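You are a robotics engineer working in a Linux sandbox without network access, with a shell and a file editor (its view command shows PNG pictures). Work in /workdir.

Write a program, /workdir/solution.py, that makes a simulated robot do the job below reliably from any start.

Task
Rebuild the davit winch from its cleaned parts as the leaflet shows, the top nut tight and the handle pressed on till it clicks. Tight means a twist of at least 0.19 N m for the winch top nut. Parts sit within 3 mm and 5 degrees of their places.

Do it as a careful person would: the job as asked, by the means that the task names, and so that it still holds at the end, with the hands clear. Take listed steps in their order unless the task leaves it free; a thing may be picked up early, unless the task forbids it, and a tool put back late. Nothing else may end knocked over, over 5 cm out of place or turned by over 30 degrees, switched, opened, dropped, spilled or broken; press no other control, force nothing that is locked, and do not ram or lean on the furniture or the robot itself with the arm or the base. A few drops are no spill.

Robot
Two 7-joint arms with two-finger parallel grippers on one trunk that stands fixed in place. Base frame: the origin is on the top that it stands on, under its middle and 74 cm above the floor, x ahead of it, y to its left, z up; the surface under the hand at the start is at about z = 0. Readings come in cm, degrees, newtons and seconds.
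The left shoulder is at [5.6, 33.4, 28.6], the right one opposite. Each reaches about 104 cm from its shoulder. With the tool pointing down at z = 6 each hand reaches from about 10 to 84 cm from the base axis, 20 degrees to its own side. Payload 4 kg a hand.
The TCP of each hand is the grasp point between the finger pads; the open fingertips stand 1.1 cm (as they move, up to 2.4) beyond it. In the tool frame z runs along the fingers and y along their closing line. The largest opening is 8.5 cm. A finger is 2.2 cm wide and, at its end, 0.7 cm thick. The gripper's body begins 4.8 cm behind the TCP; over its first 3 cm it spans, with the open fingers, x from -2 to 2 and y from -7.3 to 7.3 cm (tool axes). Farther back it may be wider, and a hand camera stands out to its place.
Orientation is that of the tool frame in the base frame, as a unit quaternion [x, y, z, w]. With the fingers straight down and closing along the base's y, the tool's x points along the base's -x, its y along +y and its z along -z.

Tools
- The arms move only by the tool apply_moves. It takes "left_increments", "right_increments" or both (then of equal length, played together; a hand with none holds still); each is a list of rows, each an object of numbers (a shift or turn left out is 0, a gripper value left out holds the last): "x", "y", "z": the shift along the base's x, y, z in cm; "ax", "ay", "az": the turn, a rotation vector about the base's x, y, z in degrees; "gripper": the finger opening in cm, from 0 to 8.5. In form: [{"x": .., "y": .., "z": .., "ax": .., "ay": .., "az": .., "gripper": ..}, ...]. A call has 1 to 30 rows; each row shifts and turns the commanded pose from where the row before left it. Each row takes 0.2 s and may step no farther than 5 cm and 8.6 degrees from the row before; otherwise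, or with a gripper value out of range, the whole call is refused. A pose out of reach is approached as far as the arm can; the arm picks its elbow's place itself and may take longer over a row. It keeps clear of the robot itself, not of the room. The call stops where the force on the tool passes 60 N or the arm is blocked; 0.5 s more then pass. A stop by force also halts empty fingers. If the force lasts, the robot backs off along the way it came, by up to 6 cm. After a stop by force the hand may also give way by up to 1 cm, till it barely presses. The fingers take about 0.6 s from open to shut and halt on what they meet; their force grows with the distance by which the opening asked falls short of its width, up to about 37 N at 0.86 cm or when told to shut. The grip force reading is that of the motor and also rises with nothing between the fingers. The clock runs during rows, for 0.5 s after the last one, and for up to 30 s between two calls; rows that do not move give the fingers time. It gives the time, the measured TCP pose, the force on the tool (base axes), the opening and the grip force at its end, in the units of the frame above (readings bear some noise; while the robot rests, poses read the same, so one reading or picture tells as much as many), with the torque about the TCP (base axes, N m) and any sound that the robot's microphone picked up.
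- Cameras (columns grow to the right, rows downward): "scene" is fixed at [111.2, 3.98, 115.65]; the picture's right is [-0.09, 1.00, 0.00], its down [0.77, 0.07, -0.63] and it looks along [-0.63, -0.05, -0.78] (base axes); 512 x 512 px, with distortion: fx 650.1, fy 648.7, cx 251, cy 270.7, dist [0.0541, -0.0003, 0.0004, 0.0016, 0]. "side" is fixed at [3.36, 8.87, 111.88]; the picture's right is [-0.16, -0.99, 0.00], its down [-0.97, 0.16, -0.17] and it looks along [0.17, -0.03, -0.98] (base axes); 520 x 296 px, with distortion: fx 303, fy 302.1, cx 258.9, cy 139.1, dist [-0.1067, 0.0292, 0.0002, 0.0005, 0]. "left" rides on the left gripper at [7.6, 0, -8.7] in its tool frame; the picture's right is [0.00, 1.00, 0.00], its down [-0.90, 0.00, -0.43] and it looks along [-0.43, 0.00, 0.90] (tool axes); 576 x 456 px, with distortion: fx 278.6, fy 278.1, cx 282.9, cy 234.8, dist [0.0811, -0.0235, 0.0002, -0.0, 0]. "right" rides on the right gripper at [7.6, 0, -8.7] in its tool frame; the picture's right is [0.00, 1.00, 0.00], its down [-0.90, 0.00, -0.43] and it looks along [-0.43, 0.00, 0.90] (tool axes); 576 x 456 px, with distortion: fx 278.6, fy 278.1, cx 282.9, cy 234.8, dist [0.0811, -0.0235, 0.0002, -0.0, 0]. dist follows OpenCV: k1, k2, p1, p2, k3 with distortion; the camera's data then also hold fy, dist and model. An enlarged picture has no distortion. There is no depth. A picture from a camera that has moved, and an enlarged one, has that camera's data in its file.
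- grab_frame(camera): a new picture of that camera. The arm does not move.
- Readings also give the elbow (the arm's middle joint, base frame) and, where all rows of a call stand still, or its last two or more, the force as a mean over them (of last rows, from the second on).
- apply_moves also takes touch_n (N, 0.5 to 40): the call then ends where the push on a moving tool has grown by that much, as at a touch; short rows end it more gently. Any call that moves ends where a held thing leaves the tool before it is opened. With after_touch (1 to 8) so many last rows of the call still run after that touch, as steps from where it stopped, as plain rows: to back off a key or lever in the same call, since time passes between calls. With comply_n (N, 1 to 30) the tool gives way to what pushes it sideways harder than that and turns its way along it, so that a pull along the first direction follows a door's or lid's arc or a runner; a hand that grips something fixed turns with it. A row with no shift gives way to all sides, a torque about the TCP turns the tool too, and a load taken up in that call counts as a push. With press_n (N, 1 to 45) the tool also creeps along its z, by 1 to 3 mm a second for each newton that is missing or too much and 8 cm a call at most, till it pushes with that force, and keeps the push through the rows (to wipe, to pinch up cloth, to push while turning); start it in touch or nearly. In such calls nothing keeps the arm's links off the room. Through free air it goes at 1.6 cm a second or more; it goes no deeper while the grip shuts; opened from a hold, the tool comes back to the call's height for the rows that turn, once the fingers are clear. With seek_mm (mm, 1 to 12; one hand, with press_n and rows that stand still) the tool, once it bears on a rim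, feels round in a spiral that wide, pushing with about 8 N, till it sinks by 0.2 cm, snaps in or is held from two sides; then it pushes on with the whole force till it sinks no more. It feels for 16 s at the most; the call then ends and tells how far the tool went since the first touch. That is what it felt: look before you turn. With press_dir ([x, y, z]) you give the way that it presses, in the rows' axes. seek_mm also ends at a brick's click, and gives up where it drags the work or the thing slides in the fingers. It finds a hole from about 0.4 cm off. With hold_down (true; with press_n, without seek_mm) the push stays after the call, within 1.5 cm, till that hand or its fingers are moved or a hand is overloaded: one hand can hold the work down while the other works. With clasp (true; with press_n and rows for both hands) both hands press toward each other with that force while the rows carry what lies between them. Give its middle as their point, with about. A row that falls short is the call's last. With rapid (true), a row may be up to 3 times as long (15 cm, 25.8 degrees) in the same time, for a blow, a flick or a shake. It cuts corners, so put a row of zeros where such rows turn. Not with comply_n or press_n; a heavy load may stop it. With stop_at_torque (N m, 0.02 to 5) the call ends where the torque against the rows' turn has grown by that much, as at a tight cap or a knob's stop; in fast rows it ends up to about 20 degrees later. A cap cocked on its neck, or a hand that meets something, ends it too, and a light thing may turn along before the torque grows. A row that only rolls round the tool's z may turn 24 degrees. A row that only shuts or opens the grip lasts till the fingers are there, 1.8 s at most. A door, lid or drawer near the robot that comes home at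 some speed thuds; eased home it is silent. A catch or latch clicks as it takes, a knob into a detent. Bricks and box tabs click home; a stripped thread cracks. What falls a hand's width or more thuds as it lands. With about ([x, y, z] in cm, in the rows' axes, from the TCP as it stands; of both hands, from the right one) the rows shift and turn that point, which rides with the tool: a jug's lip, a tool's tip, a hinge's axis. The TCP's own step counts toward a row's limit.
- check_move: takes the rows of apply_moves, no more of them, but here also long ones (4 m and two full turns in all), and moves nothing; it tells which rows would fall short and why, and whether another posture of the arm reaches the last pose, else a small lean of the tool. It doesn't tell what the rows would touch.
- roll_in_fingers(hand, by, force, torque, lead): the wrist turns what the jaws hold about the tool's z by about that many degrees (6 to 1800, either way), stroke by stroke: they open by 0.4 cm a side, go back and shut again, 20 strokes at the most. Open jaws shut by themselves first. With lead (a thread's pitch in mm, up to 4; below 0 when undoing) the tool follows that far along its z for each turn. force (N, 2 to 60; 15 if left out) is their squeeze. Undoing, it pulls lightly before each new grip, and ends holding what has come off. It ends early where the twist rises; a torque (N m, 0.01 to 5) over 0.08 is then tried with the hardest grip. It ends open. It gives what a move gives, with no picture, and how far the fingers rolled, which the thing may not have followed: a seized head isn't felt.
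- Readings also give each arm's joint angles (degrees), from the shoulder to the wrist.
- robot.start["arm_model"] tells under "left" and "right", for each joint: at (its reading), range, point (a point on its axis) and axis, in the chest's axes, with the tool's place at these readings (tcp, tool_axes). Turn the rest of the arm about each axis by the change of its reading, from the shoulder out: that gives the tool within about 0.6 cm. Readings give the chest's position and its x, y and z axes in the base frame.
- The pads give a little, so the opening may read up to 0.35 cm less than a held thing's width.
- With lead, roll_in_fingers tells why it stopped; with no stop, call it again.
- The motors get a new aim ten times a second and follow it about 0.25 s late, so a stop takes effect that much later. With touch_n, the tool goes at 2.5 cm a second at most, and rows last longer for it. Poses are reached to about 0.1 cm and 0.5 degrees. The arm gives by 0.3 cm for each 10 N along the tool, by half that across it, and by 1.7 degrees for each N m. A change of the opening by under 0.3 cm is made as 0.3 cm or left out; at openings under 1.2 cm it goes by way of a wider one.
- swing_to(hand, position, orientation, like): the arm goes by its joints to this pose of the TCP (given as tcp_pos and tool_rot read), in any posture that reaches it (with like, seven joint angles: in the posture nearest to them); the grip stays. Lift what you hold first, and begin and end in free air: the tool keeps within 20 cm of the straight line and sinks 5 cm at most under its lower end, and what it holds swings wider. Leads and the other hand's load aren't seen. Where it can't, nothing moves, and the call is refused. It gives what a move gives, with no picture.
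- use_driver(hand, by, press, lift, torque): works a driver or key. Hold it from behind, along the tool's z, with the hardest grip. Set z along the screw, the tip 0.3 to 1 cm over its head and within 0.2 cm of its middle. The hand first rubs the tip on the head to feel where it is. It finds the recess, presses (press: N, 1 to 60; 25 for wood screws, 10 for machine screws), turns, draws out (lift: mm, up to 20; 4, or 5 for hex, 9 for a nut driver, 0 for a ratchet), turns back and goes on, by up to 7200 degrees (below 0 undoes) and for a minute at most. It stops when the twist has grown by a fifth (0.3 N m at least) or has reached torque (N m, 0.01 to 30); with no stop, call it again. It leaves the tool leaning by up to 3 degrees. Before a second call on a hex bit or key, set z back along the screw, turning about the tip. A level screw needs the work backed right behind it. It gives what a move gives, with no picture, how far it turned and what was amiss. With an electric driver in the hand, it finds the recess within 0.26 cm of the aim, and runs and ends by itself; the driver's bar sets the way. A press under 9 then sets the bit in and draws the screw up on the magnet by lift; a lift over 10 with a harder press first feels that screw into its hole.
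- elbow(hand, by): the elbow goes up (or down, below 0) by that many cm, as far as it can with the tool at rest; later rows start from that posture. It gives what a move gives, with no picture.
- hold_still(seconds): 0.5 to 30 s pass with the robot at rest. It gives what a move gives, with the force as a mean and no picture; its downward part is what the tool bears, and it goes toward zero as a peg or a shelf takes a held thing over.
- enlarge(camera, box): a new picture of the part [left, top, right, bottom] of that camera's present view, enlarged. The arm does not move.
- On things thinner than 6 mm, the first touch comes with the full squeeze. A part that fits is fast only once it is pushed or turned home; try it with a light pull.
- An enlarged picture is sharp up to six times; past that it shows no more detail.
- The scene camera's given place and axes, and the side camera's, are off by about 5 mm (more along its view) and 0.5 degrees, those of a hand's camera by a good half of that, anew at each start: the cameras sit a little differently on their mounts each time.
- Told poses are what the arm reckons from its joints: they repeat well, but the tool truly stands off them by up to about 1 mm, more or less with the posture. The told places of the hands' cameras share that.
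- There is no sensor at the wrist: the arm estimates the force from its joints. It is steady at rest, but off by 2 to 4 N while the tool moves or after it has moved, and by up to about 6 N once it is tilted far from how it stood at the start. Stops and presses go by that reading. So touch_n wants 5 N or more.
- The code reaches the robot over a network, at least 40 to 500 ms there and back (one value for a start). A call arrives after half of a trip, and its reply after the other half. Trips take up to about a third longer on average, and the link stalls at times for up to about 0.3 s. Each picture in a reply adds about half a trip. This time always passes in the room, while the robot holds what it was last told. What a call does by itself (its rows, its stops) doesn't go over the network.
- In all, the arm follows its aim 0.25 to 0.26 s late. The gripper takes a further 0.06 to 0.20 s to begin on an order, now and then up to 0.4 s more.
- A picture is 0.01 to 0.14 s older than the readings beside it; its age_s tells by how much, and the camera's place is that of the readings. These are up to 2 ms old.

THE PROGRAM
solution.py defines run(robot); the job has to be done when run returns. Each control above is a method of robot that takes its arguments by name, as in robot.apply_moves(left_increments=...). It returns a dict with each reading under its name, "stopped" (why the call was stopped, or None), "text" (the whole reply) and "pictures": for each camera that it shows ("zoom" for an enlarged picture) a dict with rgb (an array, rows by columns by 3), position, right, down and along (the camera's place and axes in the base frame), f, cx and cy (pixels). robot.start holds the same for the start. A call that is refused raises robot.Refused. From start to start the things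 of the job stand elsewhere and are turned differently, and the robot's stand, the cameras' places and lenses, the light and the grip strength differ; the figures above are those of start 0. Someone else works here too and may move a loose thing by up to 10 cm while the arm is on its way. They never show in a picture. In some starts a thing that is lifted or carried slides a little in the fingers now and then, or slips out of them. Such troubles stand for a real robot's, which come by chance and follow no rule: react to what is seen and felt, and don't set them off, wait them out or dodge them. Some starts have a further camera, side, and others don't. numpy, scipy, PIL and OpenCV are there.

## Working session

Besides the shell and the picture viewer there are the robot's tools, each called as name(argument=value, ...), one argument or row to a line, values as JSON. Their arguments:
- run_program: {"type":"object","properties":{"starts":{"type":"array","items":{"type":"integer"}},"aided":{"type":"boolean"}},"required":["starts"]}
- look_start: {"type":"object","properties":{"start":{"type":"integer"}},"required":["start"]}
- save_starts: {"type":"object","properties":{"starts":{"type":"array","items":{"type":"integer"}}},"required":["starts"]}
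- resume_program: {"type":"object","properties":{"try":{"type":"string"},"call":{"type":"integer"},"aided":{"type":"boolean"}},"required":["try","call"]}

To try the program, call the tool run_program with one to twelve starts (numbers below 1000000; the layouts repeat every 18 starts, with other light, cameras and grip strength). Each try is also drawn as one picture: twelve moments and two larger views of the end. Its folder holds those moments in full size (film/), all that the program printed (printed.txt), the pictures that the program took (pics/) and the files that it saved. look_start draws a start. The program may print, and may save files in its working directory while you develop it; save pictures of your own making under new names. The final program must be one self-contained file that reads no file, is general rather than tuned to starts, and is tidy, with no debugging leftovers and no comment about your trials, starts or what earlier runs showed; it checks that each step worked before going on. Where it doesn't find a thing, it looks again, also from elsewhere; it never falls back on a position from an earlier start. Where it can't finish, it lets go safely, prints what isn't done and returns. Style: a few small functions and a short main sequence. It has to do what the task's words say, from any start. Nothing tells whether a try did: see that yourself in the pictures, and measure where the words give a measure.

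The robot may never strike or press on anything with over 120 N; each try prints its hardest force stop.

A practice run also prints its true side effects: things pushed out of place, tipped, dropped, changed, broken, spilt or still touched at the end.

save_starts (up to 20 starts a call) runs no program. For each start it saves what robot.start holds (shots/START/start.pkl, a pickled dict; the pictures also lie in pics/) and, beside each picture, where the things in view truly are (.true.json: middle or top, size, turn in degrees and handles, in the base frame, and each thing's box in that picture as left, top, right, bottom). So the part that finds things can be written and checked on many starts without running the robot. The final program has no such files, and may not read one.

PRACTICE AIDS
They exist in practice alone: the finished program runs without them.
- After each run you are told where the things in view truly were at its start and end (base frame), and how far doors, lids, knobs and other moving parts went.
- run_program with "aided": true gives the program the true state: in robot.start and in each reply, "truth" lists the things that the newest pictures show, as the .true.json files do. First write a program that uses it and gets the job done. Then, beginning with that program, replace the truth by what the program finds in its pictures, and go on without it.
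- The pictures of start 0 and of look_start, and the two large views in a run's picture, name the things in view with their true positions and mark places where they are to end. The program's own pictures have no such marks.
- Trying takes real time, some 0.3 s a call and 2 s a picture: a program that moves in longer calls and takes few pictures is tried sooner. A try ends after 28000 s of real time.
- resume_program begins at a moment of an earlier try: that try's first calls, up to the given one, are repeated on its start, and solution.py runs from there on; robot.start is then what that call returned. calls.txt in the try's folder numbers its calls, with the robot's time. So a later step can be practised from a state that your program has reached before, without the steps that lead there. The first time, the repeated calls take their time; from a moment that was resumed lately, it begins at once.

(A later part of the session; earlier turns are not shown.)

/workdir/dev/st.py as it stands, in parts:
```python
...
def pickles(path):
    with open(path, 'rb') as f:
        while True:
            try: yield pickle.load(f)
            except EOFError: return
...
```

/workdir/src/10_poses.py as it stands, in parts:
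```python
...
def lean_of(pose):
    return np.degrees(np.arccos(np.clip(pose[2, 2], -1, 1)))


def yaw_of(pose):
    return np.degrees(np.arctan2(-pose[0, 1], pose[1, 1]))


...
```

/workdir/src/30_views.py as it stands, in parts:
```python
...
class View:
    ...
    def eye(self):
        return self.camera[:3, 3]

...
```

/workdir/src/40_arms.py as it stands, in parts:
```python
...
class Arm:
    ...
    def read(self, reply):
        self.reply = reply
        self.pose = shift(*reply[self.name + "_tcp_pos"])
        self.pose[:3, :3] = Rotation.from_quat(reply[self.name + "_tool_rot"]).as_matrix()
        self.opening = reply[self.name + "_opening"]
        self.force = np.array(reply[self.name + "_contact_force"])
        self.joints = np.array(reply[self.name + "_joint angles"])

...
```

```bash
cd /workdir && head -c 700 runs/018_start8/printed.txt; cat tmp/u7.py; f(){ grep -v "^    play" runs/$1/log.txt | sed 's/  */ /g' | cut -c1-150 | grep -B$3 "TROUBLE.*call $2"; echo; }; f 016_start36 463 22;  f 016_start38 518 4; f 016_start43 306 4; f 016_start36 225 3; f 016_start38 690 3
```

```text
own 0 35 26 ['12.2,26.0 joint 4 at ', '11.5,26.0 joint 4 at ', '11.8,26.0  body']
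own 0 35 33.4 ['14.2,33.4  body', '14.1,33.4  body', '16.5,33.4  body']
own 0 35 40 ['12.2,40.0 joint 4 at ', '11.5,40.0 joint 4 at ', '13.8,40.0  body']
own 0 50 26 ['9.9,26.0  body', '10.2,26.0  body', '10.2,26.0  body']
own 0 50 33.4 ['12.0,33.4  body', '14.3,33.4  body', '14.2,33.4  body']
own 0 50 40 ['10.2,40.0  body', '11.2,40.0  body', '9.9,40.0  body']
own 45 50 26 ['13.5,26.0  body', '13.5,26.0  body', '15.2,26.0  body']
own 45 50 33.4 ['13.1,33.4  body', '14.8,33.4  body', '14.9,33.4  body']
own 45 50 40 ['6.0,40.0  body', '11.0,40.0  body', '10.5,40.0  body']
own -45 45 26 ['5.4,26.0  body', '10.2,2# the calls before a trouble: run call count
exec(open('/workdir/dev/st.py').read())
for a in sys.argv[1:]:
    f,n,k=a.split(':'); C=list(pickles(f'/workdir/runs/{f}/rec.pkl')); print('==',a)
    for i in range(int(n)-int(k),int(n)+1):
        name,kw,o=C[i]; side=kw.get('hand') or kw.get('camera') or next((x[:-11] for x in kw if x.endswith('_increments')),'')
        rows=kw.get(side+'_increments',[]); tot=np.array([[r.get(c,0) for c in ('x','y','z','ax','ay','az')] for r in rows]).sum(0) if rows else ''
        if name=='check_move': print(i,name,tot.round(0),o['text'][:330].replace('\n',' '))
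        elif 'refused' in o: print(i,name,np.round(kw.get('position',0)),np.round(kw.get('like',0)),o['refused'][:300])
        elif name!='enlarge' and side: print(i,name[:5],side[0],len(rows),tot.round(0) if rows else np.round(kw.get('like',0)),np.round(o[side+'_tcp_pos'],1),np.round(o[side+'_joint angles']).astype(int),o[side+'_opening'],(o['stopped'] or '')[:110],[str(v)[:200] for k,v in o.items() if 'short' in k+str(v)[:300] and k not in('text','pictures','truth')],o.get('heard',''))
 lowered [ 0.03 -0.02 -0.04 0.14 0.05 -0.15] [ 0. -4.2 3.7]
 found 396 pawl 0.88 [32.4 -8.39 5.79] lean 0 yaw -90 true pawl off [ 0.1 0.11 -0.01] tilt 0 yaw -91.0 | pawl:2.6/0.43 pawl:7.0/0.87 pawl:7.0/0.88 lea
RESULT 396 pawl [ 0.18 0.03 0.01 -0.02 -0. -1.25] true pawl off [ 0.1 0.11 -0.01] tilt 0 yaw -91.0
PLAN aside pawl left 2.27 [29.42 28.07 2.04] tilt 20 w 2.65 yaw 150 151 [27.98 19.03 4.16] call 396 t 952.60
 found 400 pawl 0.70 [29.9 28.28 1.68] lean 90 yaw 125 true pawl off [-0.1 0.18 -0.02] tilt 90 yaw -146.0 | pawlL:0.2/0.24 pawl:0.4/0.24 pawlL:3.0/0.7
PLAN aside spacer left 0.56 [33.12 27.2 2. ] tilt 20 w 3.37 yaw 150 151 [37.93 23.17 4.26] call 400 t 967.50
 found 404 spacer 0.75 [33.25 27.29 2.01] lean 0 yaw 1 true spacer off [-0.05 0.19 0.01] tilt 0 yaw -143.0 | spacerL:1.0/0.27 spacer:14.0/0.75 spacer:
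PLAN aside pawl left 8.22 [29.9 28.28 1.68] tilt 20 w 2.77 yaw 165 166 [30.86 19.06 3.79] call 404 t 986.10
 found 408 pawl 0.84 [29.89 28.23 1.68] lean 90 yaw 124 true pawl off [-0.11 0.13 -0.02] tilt 90 yaw -146.0 | pawlL:0.6/0.27 pawlL:3.0/0.84 pawlL:3.0/
TROUBLE the pawl is not in the fingers call 415
 reject 422 pawl 0.32 [ 3.75 42.54 0.48] lean 90 yaw -87 true pawl off [-25.55 14.84 -1.22] tilt 90 yaw -145.0 | pawl:0.4/0.25 pawlL:0.6/0.26 pawlL:1.
 found 423 pawl 0.55 [29.06 27.93 1.9 ] lean 81 yaw 159 true pawl off [-0.24 0.23 0.2 ] tilt 90 yaw -145.0 | bearingL:0.8/0.26 pawlL:1.6/0.39 pawlL:1.
PLAN aside pawl right 3.13 [29.06 27.93 1.9 ] tilt 10 w 2.76 yaw -30 -29 [30.06 19.01 4.06] call 423 t 859.60
 found 429 pawl 0.55 [28.78 27.58 2.09] lean 103 yaw 107 true pawl off [-0.52 -0.12 0.39] tilt 90 yaw -145.0 | pawlL:1.4/0.43 pawlL:1.6/0.38 pawlL:2.0
 gripped 2.68 2.72
TROUBLE the pawl is not in the fingers call 435
 reject 444 pawl 0.28 [ 3.66 42.56 0.48] lean 90 yaw -90 true pawl off [-25.44 15.56 -1.22] tilt 90 yaw -155.0 | pawl:0.5/0.25 pawlL:0.6/0.26 pawlL:0.
 found 445 pawl 0.53 [28.6 27.04 1.98] lean 82 yaw 152 true pawl off [-0.5 0.04 0.28] tilt 90 yaw -155.0 | bearingL:0.3/0.24 pawlL:1.0/0.35 pawlL:2.2/
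PLAN aside pawl right 4.22 [28.6 27.04 1.98] tilt 2 w 2.45 yaw -61 -47 [32.59 14.1 3.4 ] call 445 t 1085.20
 found 451 pawl 0.75 [29.18 26.98 1.68] lean 90 yaw 115 true pawl off [ 0.08 -0.02 -0.02] tilt 90 yaw -155.0 | pawlL:1.3/0.38 pawlL:1.4/0.35 pawlL:5.0
PLAN aside pawl right 1.33 [29.18 26.98 1.68] tilt 0 w 2.80 yaw 150 151 [29.27 19.47 3.93] call 451 t 1113.40
 found 456 pawl 0.76 [29.11 26.96 1.68] lean 90 yaw 115 true pawl off [ 0.01 -0.04 -0.02] tilt 90 yaw -155.0 | pawlL:1.1/0.32 pawlL:1.5/0.46 pawlL:3.3
TROUBLE the pawl is not in the fingers call 463

TROUBLE the arm does not get there call 507
PLAN aside pawl right 1.18 [28.04 12.81 1.86] tilt 0 w 2.42 yaw 135 165 [27.5 13.27 4.37] call 508 t 1201.80
 found 512 pawl 0.79 [28.04 12.73 1.9 ] lean 0 yaw -150 true pawl off [ 0.04 -0.07 0. ] tilt 0 yaw -150.0 | pawl:2.4/0.42 pawl:6.2/0.78 pawl:6.3/0.79 
 gripped 2.46 2.43
TROUBLE the pawl is not in the fingers call 518

 found 296 pawl 0.86 [37.3 4.2 5.78] lean 0 yaw 151 true pawl off [ 0. -0. -0.02] tilt 0 yaw 150.0 | pawlL:3.1/0.57 pawl:7.4/0.86 pawl:7.4/0.86 lean 6
RESULT 296 pawl [ 0.04 0.01 0. -0.1 0.05 0.44] true pawl off [ 0. -0. -0.02] tilt 0 yaw 150.0
PLAN direct pawl left 4.12 [33.56 16.11 1.9 ] tilt 38 w 2.45 yaw -110 -180 [31.63 1.44 7.87] call 296 t 722.90
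 found 301 pawl 0.87 [33.64 16.17 1.91] lean 0 yaw -20 true pawl off [-0.06 -0.03 0.01] tilt 0 yaw -20.0 | pawl:2.7/0.45 pawl:6.9/0.87 pawl:6.9/0.87 l
TROUBLE the pawl is not in the fingers call 306

PLAN direct carrier right 2.49 [44.12 8.1 2.12] tilt 52 w 3.52 yaw -47 -59 [36.26 -9.69 7.52] call 209 t 433.00
 found 216 carrier 0.68 [44.08 7.9 2.13] lean 0 yaw 12 true carrier off [-0.02 -0. -0.07] tilt 0 yaw -78.0 | carrier:14.2/0.38 carrier:38.3/0.68 carri
 gripped 3.47 3.52
TROUBLE the carrier is not in the fingers call 225

PLAN direct drum right 0.77 [ 43.05 -27.63 6.41] tilt 0 w 5.80 yaw -108 -105 [35.57 -8.71 13.89] call 679 t 1541.00
 found 683 drum 0.59 [ 43.07 -27.59 6.37] lean 0 yaw -8 true drum off [-0.03 0.01 -0.03] tilt 0 yaw -90.0 | drum:21.1/0.56 drum:22.3/0.59 drum:13.4/0.
 gripped 5.77 5.80
TROUBLE the drum is not in the fingers call 690
```

```bash
cd /workdir && cat > tmp/v6.py <<'E'
# calls with the truth of one kind: run:lo-hi:kind
exec(open('/workdir/dev/st.py').read())
for a in sys.argv[1:]:
    f,r,kind=a.split(':'); lo,hi=map(int,r.split('-')); C=list(pickles(f'/workdir/runs/{f}/rec.pkl')); print('==',a)
    for i in range(lo,hi+1):
        name,kw,o=C[i]; side=kw.get('hand') or kw.get('camera') or next((x[:-11] for x in kw if x.endswith('_increments')),'')
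        s=''
        if side+'_tcp_pos' in o:
            p=np.array(o[side+'_tcp_pos']); P=np.eye(4); P[:3,:3]=Rotation.from_quat(o[side+'_tool_rot']).as_matrix()
            s=f"{p} y{yaw_of(P):.0f} t{180-lean_of(P):.0f} op {o[side+'_opening']} F {np.array(o[side+'_contact_force'])} {(o['stopped'] or '')[:50]} {o.get('heard','')}"
        ts=[t for t in o.get('truth',[]) if kind in t['name']]
        if ts and 'p' in dir(): t=min(ts,key=lambda t:norm(t['centre']-p)); s+=f" | {t['centre']} y{t['yaw']} t{t['tilt']}"
        print(i,name[:5],side[:1],s)
E
python3 tmp/v6.py 016_start36:410-416:pawl 016_start36:431-435:pawl 016_start36:458-464:pawl 016_start43:302-307:pawl 016_start38:514-519:pawl 016_start36:219-225:carrier 016_start38:685-690:drum
```

```text
== 016_start36:410-416:pawl
410 apply l [31.47 27.75  6.  ] y165 t20 op 3.53 F [-0.9 -1.1 -0.3]   | [30.0, 28.1, 1.7] y-146.0 t90
411 apply l [31.46 27.74  6.  ] y165 t20 op 3.53 F [-1.7 -2.1 -1.3]   | [30.0, 28.1, 1.7] y-146.0 t90
412 apply l [31.41 27.84  5.99] y165 t20 op 3.53 F [-0.5 -2.6 -1.6]   | [30.0, 28.1, 1.7] y-146.0 t90
413 apply l [31.57 27.81  6.02] y165 t20 op 3.53 F [-0.2 -1.9 -1.4]   | [30.0, 28.1, 1.7] y-146.0 t90
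414 apply l [31.4  27.76  3.75] y165 t20 op 3.53 F [ 0.5 -0.5  1.1]   | [30.0, 28.1, 1.7] y-146.0 t90
415 apply l [31.79 27.6   4.35] y165 t20 op 0.0 F [ 4.  -4.  15.9]   | [29.6, 28.0, 2.0] y-149.0 t90
416 apply l [31.79 27.6   4.36] y165 t20 op 3.47 F [ 1.  -2.  -0.6]   | [29.3, 27.7, 1.7] y-145.0 t90
== 016_start36:431-435:pawl
431 apply r [28.73 27.62  6.15] y-15 t0 op 3.47 F [-0.5  0.6  0.7]   | [29.3, 27.7, 1.7] y-145.0 t90
432 apply r [28.67 27.55  6.2 ] y-15 t0 op 3.47 F [-0.2 -0.4  1. ]   | [29.3, 27.7, 1.7] y-145.0 t90
433 apply r [28.73 27.61  4.02] y-15 t0 op 3.47 F [-0.1  0.6  2.5]   | [29.3, 27.7, 1.7] y-145.0 t90
434 apply r [28.74 27.61  4.01] y-15 t0 op 2.68 F [-0.6  0.2  1.9]   | [29.2, 27.5, 1.7] y-148.0 t89
435 apply r [28.77 27.56  6.31] y-15 t0 op 0.0 F [-0.5 -0.4 -0.9] stopped in row 3 (right hand): the held thing left  | [29.1, 27.0, 1.7] y-155.0 t90
== 016_start36:458-464:pawl
458 apply r [29.14 26.93  6.17] y150 t0 op 3.6 F [0.1 1.1 1.7]   | [29.1, 27.0, 1.7] y-155.0 t90
459 apply r [29.05 27.01  6.03] y150 t0 op 3.6 F [-0.5  0.3  0.6]   | [29.1, 27.0, 1.7] y-155.0 t90
460 apply r [29.14 26.9   6.12] y150 t0 op 3.6 F [-0.4  0.5 -0.2]   | [29.1, 27.0, 1.7] y-155.0 t90
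461 apply r [29.06 27.01  6.14] y150 t0 op 3.6 F [-0.2 -0.2 -0.7]   | [29.1, 27.0, 1.7] y-155.0 t90
462 apply r [29.09 26.91  3.96] y150 t0 op 3.6 F [-0.2  0.8  0. ]   | [29.1, 27.0, 1.7] y-155.0 t90
463 apply r [29.33 27.18  4.71] y150 t0 op 0.0 F [ 0.9 -0.7  9.9]   | [28.8, 26.8, 1.7] y-166.0 t90
464 apply r [29.32 27.15  4.71] y150 t0 op 3.6 F [-0.5  0.1  0.4]   | [28.8, 26.8, 1.7] y-166.0 t90
== 016_start43:302-307:pawl
302 apply l [33.45 15.64  6.16] y-110 t38 op 3.25 F [ 0.8 -1.5  2.7]   | [39.0, 14.6, 1.9] y-17.0 t0
303 apply l [33.47 15.56  6.19] y-110 t38 op 3.25 F [ 0.5 -1.7  2.7]   | [39.0, 14.6, 1.9] y-17.0 t0
304 apply l [33.44 15.63  6.29] y-110 t38 op 3.25 F [ 1.5 -1.8  2.1]   | [39.0, 14.6, 1.9] y-17.0 t0
305 apply l [33.46 15.69  4.  ] y-110 t38 op 3.25 F [ 2.  -1.8  2.6]   | [39.0, 14.6, 1.9] y-17.0 t0
306 apply l [33.46 15.67  3.95] y-110 t38 op 0.0 F [ 1.9 -2.1  2.2]   | [39.0, 14.6, 1.9] y-17.0 t0
307 apply l [33.47 15.66  3.95] y-110 t38 op 3.2 F [ 2.  -2.   2.1]   | [39.0, 14.6, 1.9] y-17.0 t0
== 016_start38:514-519:pawl
514 apply r [28.04 12.72  6.58] y135 t0 op 3.24 F [-2.3 -1.5  1.7]   | [28.0, 12.8, 1.9] y-150.0 t0
515 apply r [27.99 12.74  4.4 ] y135 t0 op 3.24 F [-1.3 -0.8  2.3]   | [28.0, 12.8, 1.9] y-150.0 t0
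516 apply r [28.   12.75  4.44] y135 t0 op 2.46 F [-1.4 -0.9  2.9]   | [28.0, 12.8, 1.9] y-150.0 t0
517 apply r [27.99 12.82  6.56] y135 t0 op 2.46 F [-1.3 -0.2 -0.3]   | [28.0, 12.8, 4.0] y-150.0 t0
518 apply r [27.95 12.74 21.24] y135 t0 op 0.0 F [ 0.2 -0.8  1.1] stopped in row 4 (right hand): the held thing left thud | [36.1, 15.9, 1.9] y-161.0 t0
519 apply r [27.95 12.74 21.25] y135 t0 op 3.2 F [-0.2 -0.5  1.1]   | [36.1, 15.9, 1.9] y-161.0 t0
== 016_start36:219-225:carrier
219 apply r [45.01  6.89  6.32] y-48 t52 op 4.32 F [-0.9 -0.5 -0.2]   | [44.1, 7.9, 2.2] y-78.0 t0
220 apply r [44.98  6.89  6.34] y-48 t52 op 4.32 F [-0.4  0.   0. ]   | [44.1, 7.9, 2.2] y-78.0 t0
221 apply r [45.08  6.78  6.33] y-48 t52 op 4.32 F [-0.1  0.4 -0.5]   | [44.1, 7.9, 2.2] y-78.0 t0
222 apply r [45.02  6.91  4.13] y-48 t52 op 4.32 F [-0.6  0.2  0.3]   | [44.1, 7.9, 2.2] y-78.0 t0
223 apply r [45.06  6.88  4.12] y-48 t52 op 3.47 F [-0.6 -0.1 -1.3]   | [44.1, 7.9, 2.2] y-78.0 t0
224 apply r [44.99  6.91  6.4 ] y-48 t52 op 3.47 F [-1.2 -0.3 -5.5]   | [44.0, 8.0, 4.4] y-78.0 t0
225 apply r [44.93  6.93 19.04] y-48 t52 op 0.0 F [-1.1 -0.6 -1.5] stopped in row 4 (right hand): the held thing left  | [44.3, 7.9, 2.2] y-78.0 t0
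== 016_start38:685-690:drum
685 apply r [ 43.16 -27.52  14.07] y-112 t0 op 6.55 F [-2.8 -0.9  1.9]   | [43.1, -27.6, 6.4] y-90.0 t0
686 apply r [ 43.05 -27.59  14.05] y-113 t0 op 6.55 F [-1.8 -0.9  2. ]   | [43.1, -27.6, 6.4] y-90.0 t0
687 apply r [ 43.05 -27.48  11.8 ] y-112 t0 op 6.55 F [-1.9 -0.7  1.8]   | [43.1, -27.6, 6.4] y-90.0 t0
688 apply r [ 43.11 -27.52  11.9 ] y-112 t0 op 5.77 F [-1.6  0.3  3.3]   | [43.1, -27.6, 6.4] y-90.0 t0
689 apply r [ 42.99 -27.53  14.  ] y-112 t0 op 5.77 F [-0.5 -1.  -4.7]   | [43.0, -27.6, 8.5] y-90.0 t0
690 apply r [ 43.1  -27.55  25.77] y-112 t0 op 0.0 F [-2.1 -0.9  1.8] stopped in row 4 (right hand): the held thing left  | [43.4, -27.2, 6.4] y-90.0 t0
```

```bash
cd /workdir && wc -l src/*.py && cat src/10_poses.py src/20_shapes.py src/25_kinds.py
```

```text
   81 src/10_poses.py
  177 src/20_shapes.py
   75 src/25_kinds.py
  205 src/30_views.py
  204 src/40_arms.py
   62 src/45_bench.py
  170 src/48_find.py
  168 src/50_plan.py
  219 src/60_handling.py
 1361 total
"""Rebuild the davit winch in the order of its leaflet.

Every part is found and measured by fitting its edges to pictures of the hand
cameras, which are first calibrated on the pedestal. Lengths are in cm, angles in
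degrees and poses are 4 x 4 matrices. A part's origin is the foot of its bore.
"""
from contextlib import suppress
from dataclasses import dataclass, replace
from functools import cached_property
from itertools import product
from operator import itemgetter

import cv2
import numpy as np
from numpy.linalg import inv, norm
from scipy.optimize import least_squares
from scipy.spatial import cKDTree
from scipy.spatial.transform import Rotation


class Trouble(Exception):
    """A step did not work out."""


class Lost(Trouble):
    """A part has left the fingers."""


# ---------------------------------------------------------------- poses

def shift(x=0.0, y=0.0, z=0.0):
    pose = np.eye(4)
    pose[:3, 3] = x, y, z
    return pose


def turn(x=0.0, y=0.0, z=0.0):
    """The turn by a rotation vector."""
    pose = np.eye(4)
    pose[:3, :3] = cv2.Rodrigues(np.radians([x, y, z]))[0]
    return pose


def apply(pose, points):
    return np.asarray(points, float) @ pose[:3, :3].T + pose[:3, 3]


def difference(start, end):
    """The shift and the rotation vector that lead from one pose to another."""
    spin = Rotation.from_matrix(end[:3, :3] @ start[:3, :3].T).as_rotvec(degrees=True)
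    return np.r_[end[:3, 3] - start[:3, 3], spin]


def nudge(pose, step):
    """The pose after a shift and a turn about its own origin, both in base axes."""
    moved = turn(*step[3:]) @ pose
    moved[:3, 3] = pose[:3, 3] + step[:3]
    return moved


def at_height(pose, z):
    return shift(z=z - pose[2, 3]) @ pose


def lean_of(pose):
    return np.degrees(np.arccos(np.clip(pose[2, 2], -1, 1)))


def yaw_of(pose):
    return np.degrees(np.arctan2(-pose[0, 1], pose[1, 1]))


def wrap(angle):
    return (angle + 180) % 360 - 180


def pointing(yaw, tilt):
    """The tool pointing down, its body tilted toward yaw with the camera uppermost."""
    return turn(z=yaw) @ turn(y=tilt + 180)


# ---------------------------------------------------------------- shapes

def circle(radius, z, at=(0, 0), sides=48):
    angles = np.arange(sides) * 2 * np.pi / sides
    return np.c_[at[0] + radius * np.cos(angles), at[1] + radius * np.sin(angles), np.full(sides, z)]


def polar(radius, angle):
    return radius * np.array([np.cos(np.radians(angle)), np.sin(np.radians(angle))])


def rod(*profile, at=(0, 0), sides=48):
    """A turned body from (radius, z) pairs, as convex solids given by two outlines each."""
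    loops = [circle(radius, z, at, sides) for radius, z in profile]
    return list(zip(loops, loops[1:]))


def slab(outline, low, high, pose=np.eye(4)):
    return [tuple(apply(pose, [(x, y, z) for x, y in outline]) for z in (low, high))]


def box(xs, ys, zs, pose=np.eye(4)):
    (x0, x1), (y0, y1) = sorted(xs), sorted(ys)
    return slab([(x0, y0), (x1, y0), (x1, y1), (x0, y1)], *zs, pose)


def beads(starts, ends, spacing):
    """Evenly spread points on segments, with their directions, segment numbers and true spacing."""
    lengths = norm(ends - starts, axis=1)
    marks = np.r_[0, np.cumsum(lengths)]
    count = max(10, int(marks[-1] / spacing))
    along = (np.arange(count) + 0.5) * marks[-1] / count
    index = np.searchsorted(marks, along) - 1
    directions = (ends - starts)[index] / lengths[index, None]
    return starts[index] + directions * (along - marks[index])[:, None], directions, index, marks[-1] / count


class Shape:
    """Convex solids with bores, and the edges that they show to a camera.

    A bore is (x, y, radius). Marks are further closed outlines to look for, and faint ones
    those that show less well. Of a plain shape's outlines only these two sorts count.
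    """

    def __init__(self, solids, bores=(), marks=(), faint=(), plain=False, spacing=0.14):
        self.solids, self.bores = solids, bores
        self.corners = np.vstack([loop for solid in solids for loop in solid])
        self.size = np.ptp(self.corners, axis=0)
        self.middle = self.corners.min(0) + self.size / 2
        loops = [(loop, 1.0) for loop in marks] + [(loop, 0.5) for loop in faint]
        planes, edges = [], []
        for low, high in solids:
            sides = np.cross(np.roll(low, -1, 0) - low, high - low)
            normals = np.vstack([sides / norm(sides, axis=1)[:, None], (0, 0, -1), (0, 0, 1)])
            planes.append(np.c_[normals, -(normals * np.vstack([low, low[0], high[0]])).sum(1)])
            points, directions, index, gap = beads(low, high, 2 * spacing)
            edges.append((points, directions, normals[index], normals[(index - 1) % len(low)], 0.5 * gap))
            for loop, weight in ((high, 1.0), (low, 0.5)):
                if not plain and not any(loop is known for known, _ in loops):
                    loops.append((loop, weight))
        for loop, weight in loops:
            points, directions, _, gap = beads(loop, np.roll(loop, -1, 0), spacing)
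            edges.append((points, directions, directions, -directions, weight * gap))
        self.planes = np.vstack(planes)
        self.firsts = np.cumsum([0] + [len(group) for group in planes[:-1]])
        self.points, self.directions, *self.faces = (np.vstack([e[i] for e in edges]) for i in range(4))
        self.weights = np.concatenate([np.full(len(e[0]), e[4]) for e in edges])
        self.sharp = (self.faces[0] * self.faces[1]).sum(1) < 0.8
        self.cloud = self.points[np.unique(np.round(self.points / 0.3), axis=0, return_index=True)[1]]

    def hides(self, points, eye):
        """Which points the shape hides from the eye, all in its own frame."""
        rays = eye - points
        gap = -(points @ self.planes[:, :3].T + self.planes[:, 3] + 0.012)
        slope = rays @ self.planes[:, :3].T
        reach = gap / np.where(abs(slope) < 1e-9, 1e-9, slope)
        enter = np.maximum.reduceat(np.where(slope < 0, reach, 0), self.firsts, axis=1).clip(0, 1)
        leave = np.minimum.reduceat(np.where(slope >= 0, reach, 1), self.firsts, axis=1).clip(0, 1)
        hit = enter < leave
        ends = [points[:, None, :2] + t[..., None] * rays[:, None, :2] for t in (enter, leave)]
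        for x, y, radius in self.bores:
            hit &= np.maximum(*(norm(end - (x, y), axis=2) for end in ends)) > radius + 0.01
        return hit.any(1)

    def encloses(self, points):
        """Whether any of the points lies well inside the shape."""
        return np.maximum.reduceat(points @ self.planes[:, :3].T + self.planes[:, 3], self.firsts, axis=1).min() < -0.3

    def edges(self, eye):
        """The edge points seen from the eye, with their directions and the lengths that they count for."""
        rays = (eye - self.points) / norm(eye - self.points, axis=1)[:, None]
        facing = [(rays * face).sum(1) > 0 for face in self.faces]
        breadth = 1 - (rays * self.directions).sum(1) ** 2
        index = np.flatnonzero((self.sharp | (facing[0] != facing[1])) & (breadth > 0.05))
        index = index[~self.hides(self.points[index], eye)]
        return self.points[index], self.directions[index], (self.weights * breadth)[index]


def tube(radius, height, bore, mouth=None):
    mouth = mouth or bore
    rims = [circle(mouth, height)] + ([circle(bore, height + bore - mouth)] if mouth > bore + 0.07 else [])
    return Shape(rod((radius, 0), (radius, height)), [(0, 0, mouth)], rims, [circle(bore, 0)])


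def gear(tips, roots, bore, count, height=1.4, foot=0.325):
    flanks = (roots, -foot), (tips, -0.145), (tips, 0.145), (roots, foot)
    teeth = [slab([polar(radius, (k + part) * 360 / count) for radius, part in flanks], 0, height)[0] for k in range(count)]
    low, high = map(np.vstack, zip(*teeth))
    return Shape(rod((roots, 0), (roots, height), sides=24) + teeth, [(0, 0, bore)],
                 [high, circle(bore, height)], [low, circle(bore, 0)], True, 0.1)


PIN_RING = 3.25
PAWL_SEATS = [turn(z=48 + 120 * k) @ shift(3.39, 0, 0.4) @ turn(z=102.3) for k in range(3)]


def pedestal_shape():
    solids = box((-7.5, 7.5), (-7.5, 7.5), (0, 0.83))
    solids += rod((6.17, 0.83), (6.17, 1.37)) + rod((5.46, 1.37), (5.46, 1.97))
    solids += rod((1.2, 1.97), (1.2, 12.33), (1.06, 12.48)) + rod((0.9, 12.48), (0.9, 14.15), (0.78, 14.3))
    solids += rod((0.655, 14.3), (0.655, 15.65), (0.524, 15.8), sides=8)
    for k in range(3):
        solids += rod((0.4, 1.97), (0.4, 4.12), (0.27, 4.27), at=polar(PIN_RING, 120 * k), sides=24)
    bolts = [circle(0.255, 1.62, polar(5.865, 30 + 60 * k)) for k in range(6)]
    return Shape(solids, marks=bolts, spacing=0.25)


def carrier_shape():
    solids = rod((4.49, 0), (4.49, 0.4)) + rod((1.76, 0.4), (1.76, 1.85))
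    for seat in PAWL_SEATS:
        solids += rod((0.25, 0.4), (0.25, 1.45), (0.12, 1.6), at=seat[:2, 3], sides=16)
        solids += [rib for side in (1, -1) for rib in box((0.74, 1.57), (0.58 * side, 0.76 * side), (0, 0.39), seat)]
    holes = [(*polar(PIN_RING, 120 * k), 0.44) for k in range(3)]
    rims = [circle(1.34, 1.85), circle(1.24, 1.75)] + [circle(r, 0.4, (x, y)) for x, y, r in holes] * 2
    return Shape(solids, [(0, 0, 1.34)] + holes, rims, spacing=0.2)


def pawl_shape():
    outline = [(1.83, 0.285)] + [polar(0.585, angle) for angle in np.linspace(80, 280, 17)] + [(1.83, -0.285)]
    return Shape(slab(outline, 0, 1.4), [(0, 0, 0.283)], [circle(0.283, 1.4)] * 2, [circle(0.283, 0)], spacing=0.1)


def drum_shape():
    solids = rod((5.3, 0), (5.3, 3.2), (4.9, 4.3), (2.4, 5.6), (2.4, 9.3), (2.92, 9.7), (2.92, 10.3), (2.75, 10.46))
    marks = [circle(1.81, 10.46), circle(2.75, 10.46), circle(2.92, 10.3)]
    return Shape(solids, [(0, 0, 1.81)], marks, [circle(5.3, 0), circle(5.2, 3.6)], True, 0.25)


def handle_shape():
    bar = [np.array([(1, bevel - 0.9, z), (14, bevel - 0.71, z), (14, 0.71 - bevel, z), (1, 0.9 - bevel, z)])
           for z, bevel in ((0.45, 0), (1.25, 0), (1.37, 0.11))]
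    hub, foot = rod((1.29, 0), (1.29, 1.68)), rod((1.15, 0), (1.15, 1.5), at=(15, 0))
    knob = rod((1.0, 1.5), (1.26, 2.7), (1.26, 6.5), (1.05, 7.3), (0.85, 7.4), at=(15, 0))
    marks = [hub[0][1], bar[2], *[circle(0.675, 1.7, sides=8)] * 2]
    faint = [hub[0][0], bar[0], bar[1], *foot[0], knob[-1][0]]
    return Shape(hub + list(zip(bar, bar[1:])) + foot + knob, [(0, 0, 0.66)], marks, faint, True, 0.2)


def finger_reach(opening):
    """How far the fingertips stand beyond the TCP."""
    return np.sqrt(5.7 ** 2 - (opening / 2 - 0.6) ** 2) - 3.3


def finger_boxes(opening):
    half, tip = opening / 2, finger_reach(opening)
    links = [(1.1, 0, 0.7, 3.75, 0), (0.75, 0.7, 1.35, 4, 0.6), (1.45, 0, 3.2, 5.6, 3.75), (2, 0, 3.9, 7.5, 5.2)]
    return [((-x, x), (side * (half + inner), side * min(half + outer, 7.3)), (tip - back, tip - front))
            for x, inner, outer, back, front in links for side in (1, -1)]


# The hand with its camera, and the gap between them through which the camera sees the fingers.
HAND_BOXES = [((-2, 2), (-7.3, 7.3), (-9.8, -4.8)), ((-3.8, 3.8), (-4.6, 4.6), (-14, -9.8)),
              ((-4.6, 4.6), (-4.6, 4.6), (-30, -14)), ((-5.8, -3.2), (-1.7, 1.7), (-12, -8.2)),
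              ((6.4, 10.3), (-2, 2), (-12.3, -8.2)), ((3.7, 7), (-1, 1), (-13, -10)),
              ((3.7, 8), (-4.6, 4.6), (-17, -13.8)), ((2, 6.4), (-1, 1), (-8.2, -6.8))]


# ---------------------------------------------------------------- parts

@dataclass(eq=False)
class Kind:
    """A sort of part, the same after a turn by its period (0 if round), which may also lie in other ways.

    It is gripped across its width with the lowest point of the pads at the grip point,
    at one of the tilts, and at one of the yaws or at any. If only a piece of it is fit to be pinched, that is its core.
    """
    name: str
    shape: Shape
    period: float
    lying: tuple
    width: float = 0.0
    grip: tuple = (0, 0, 0.25)
    tilts: tuple = (0, 26, 38, 45, 52, 60)
    yaws: tuple = ()
    core: list = None

    @property
    def rests(self):
        return [(np.eye(4), self.period)] + [(rest, 360) for rest in self.lying]


def on_side(*rolls):
    return [turn(x=90) @ turn(z=roll) for roll in rolls]


PEDESTAL = Kind("pedestal", pedestal_shape(), 90, ())
LARGE_GEAR = Kind("large gear", gear(2.05, 1.835, 1.228, 25), 14.4, on_side(0, 7.2), 4.1)
SMALL_GEAR = Kind("small gear", gear(1.34, 1.13, 0.428, 16), 22.5, on_side(0, 11.25), 2.65)
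CARRIER = Kind("carrier", carrier_shape(), 120, (), 3.52, (0, 0, 0.65), core=rod((1.76, 0.4), (1.76, 1.85)))
PAWL = Kind("pawl", pawl_shape(), 360, on_side(-9.4), 2.45, (0.64, 0, 0.25), yaws=(90, 270))
BEARING = Kind("bearing", tube(1.76, 2.6, 1.235, 1.29), 0, on_side(0), 3.52, (0, 0, 0.8))
SPACER = Kind("spacer", tube(1.685, 1.6, 1.235, 1.336), 0, on_side(0), 3.37, (0, 0, 0.3))
DRUM = Kind("drum", drum_shape(), 0, (), 5.8, (0, 0, 8.8), (0,), core=rod((2.9, 8.2), (2.9, 10.3)))
PLATE = Kind("top plate", tube(2.6, 0.4, 0.94, 1.04), 0, (), 5.2, (0, 0, -0.1), (0,))
NUT = Kind("top nut", gear(1.755, 1.64, 0.93, 30, 1.2, 0.39), 12, on_side(0, 6), 3.46, (0, 0, 0.3), (0,))
HANDLE = Kind("handle", handle_shape(), 360, (turn(x=90), turn(x=-90)), 1.72, (6.5, 0, 0.35), (0,), (0,),
              box((6.5, 8.5), (-0.83, 0.83), (0.45, 1.37)))
SMALL_KINDS = LARGE_GEAR, SMALL_GEAR, PAWL, BEARING, SPACER, NUT
BIG_KINDS = DRUM, HANDLE, CARRIER, PLATE


@dataclass(eq=False)
class Step:
    """A part, its seat on the pedestal, the top of the pin or shaft that it goes over, and how far short it is let go."""
    kind: Kind
    seat: np.ndarray
    top: float = 15.8
    short: float = 0.0


# The order of the leaflet. The small gears are turned so that they mesh with the large one.
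STEPS = [Step(LARGE_GEAR, shift(z=1.97)),
         *[Step(SMALL_GEAR, shift(*polar(PIN_RING, angle), 1.97) @ turn(z=11.25 + angle * 41 / 16), 4.27) for angle in (0, 120, 240)],
         Step(CARRIER, shift(z=3.4)),
         *[Step(PAWL, shift(z=3.48) @ seat, 5.05) for seat in PAWL_SEATS],
         Step(BEARING, shift(z=5.26)), Step(SPACER, shift(z=7.86)), Step(BEARING, shift(z=9.46)),
         Step(DRUM, shift(z=1.97)), Step(PLATE, shift(z=12.48), short=0.5), Step(NUT, shift(z=12.88), short=1.3),
         Step(HANDLE, shift(z=14.4) @ turn(z=-90))]


@dataclass(eq=False)
class Part:
    kind: Kind
    pose: np.ndarray
    support: float = 0.0
    seated: bool = False

    @property
    def middle(self):
        return apply(self.pose, self.kind.shape.middle)
```

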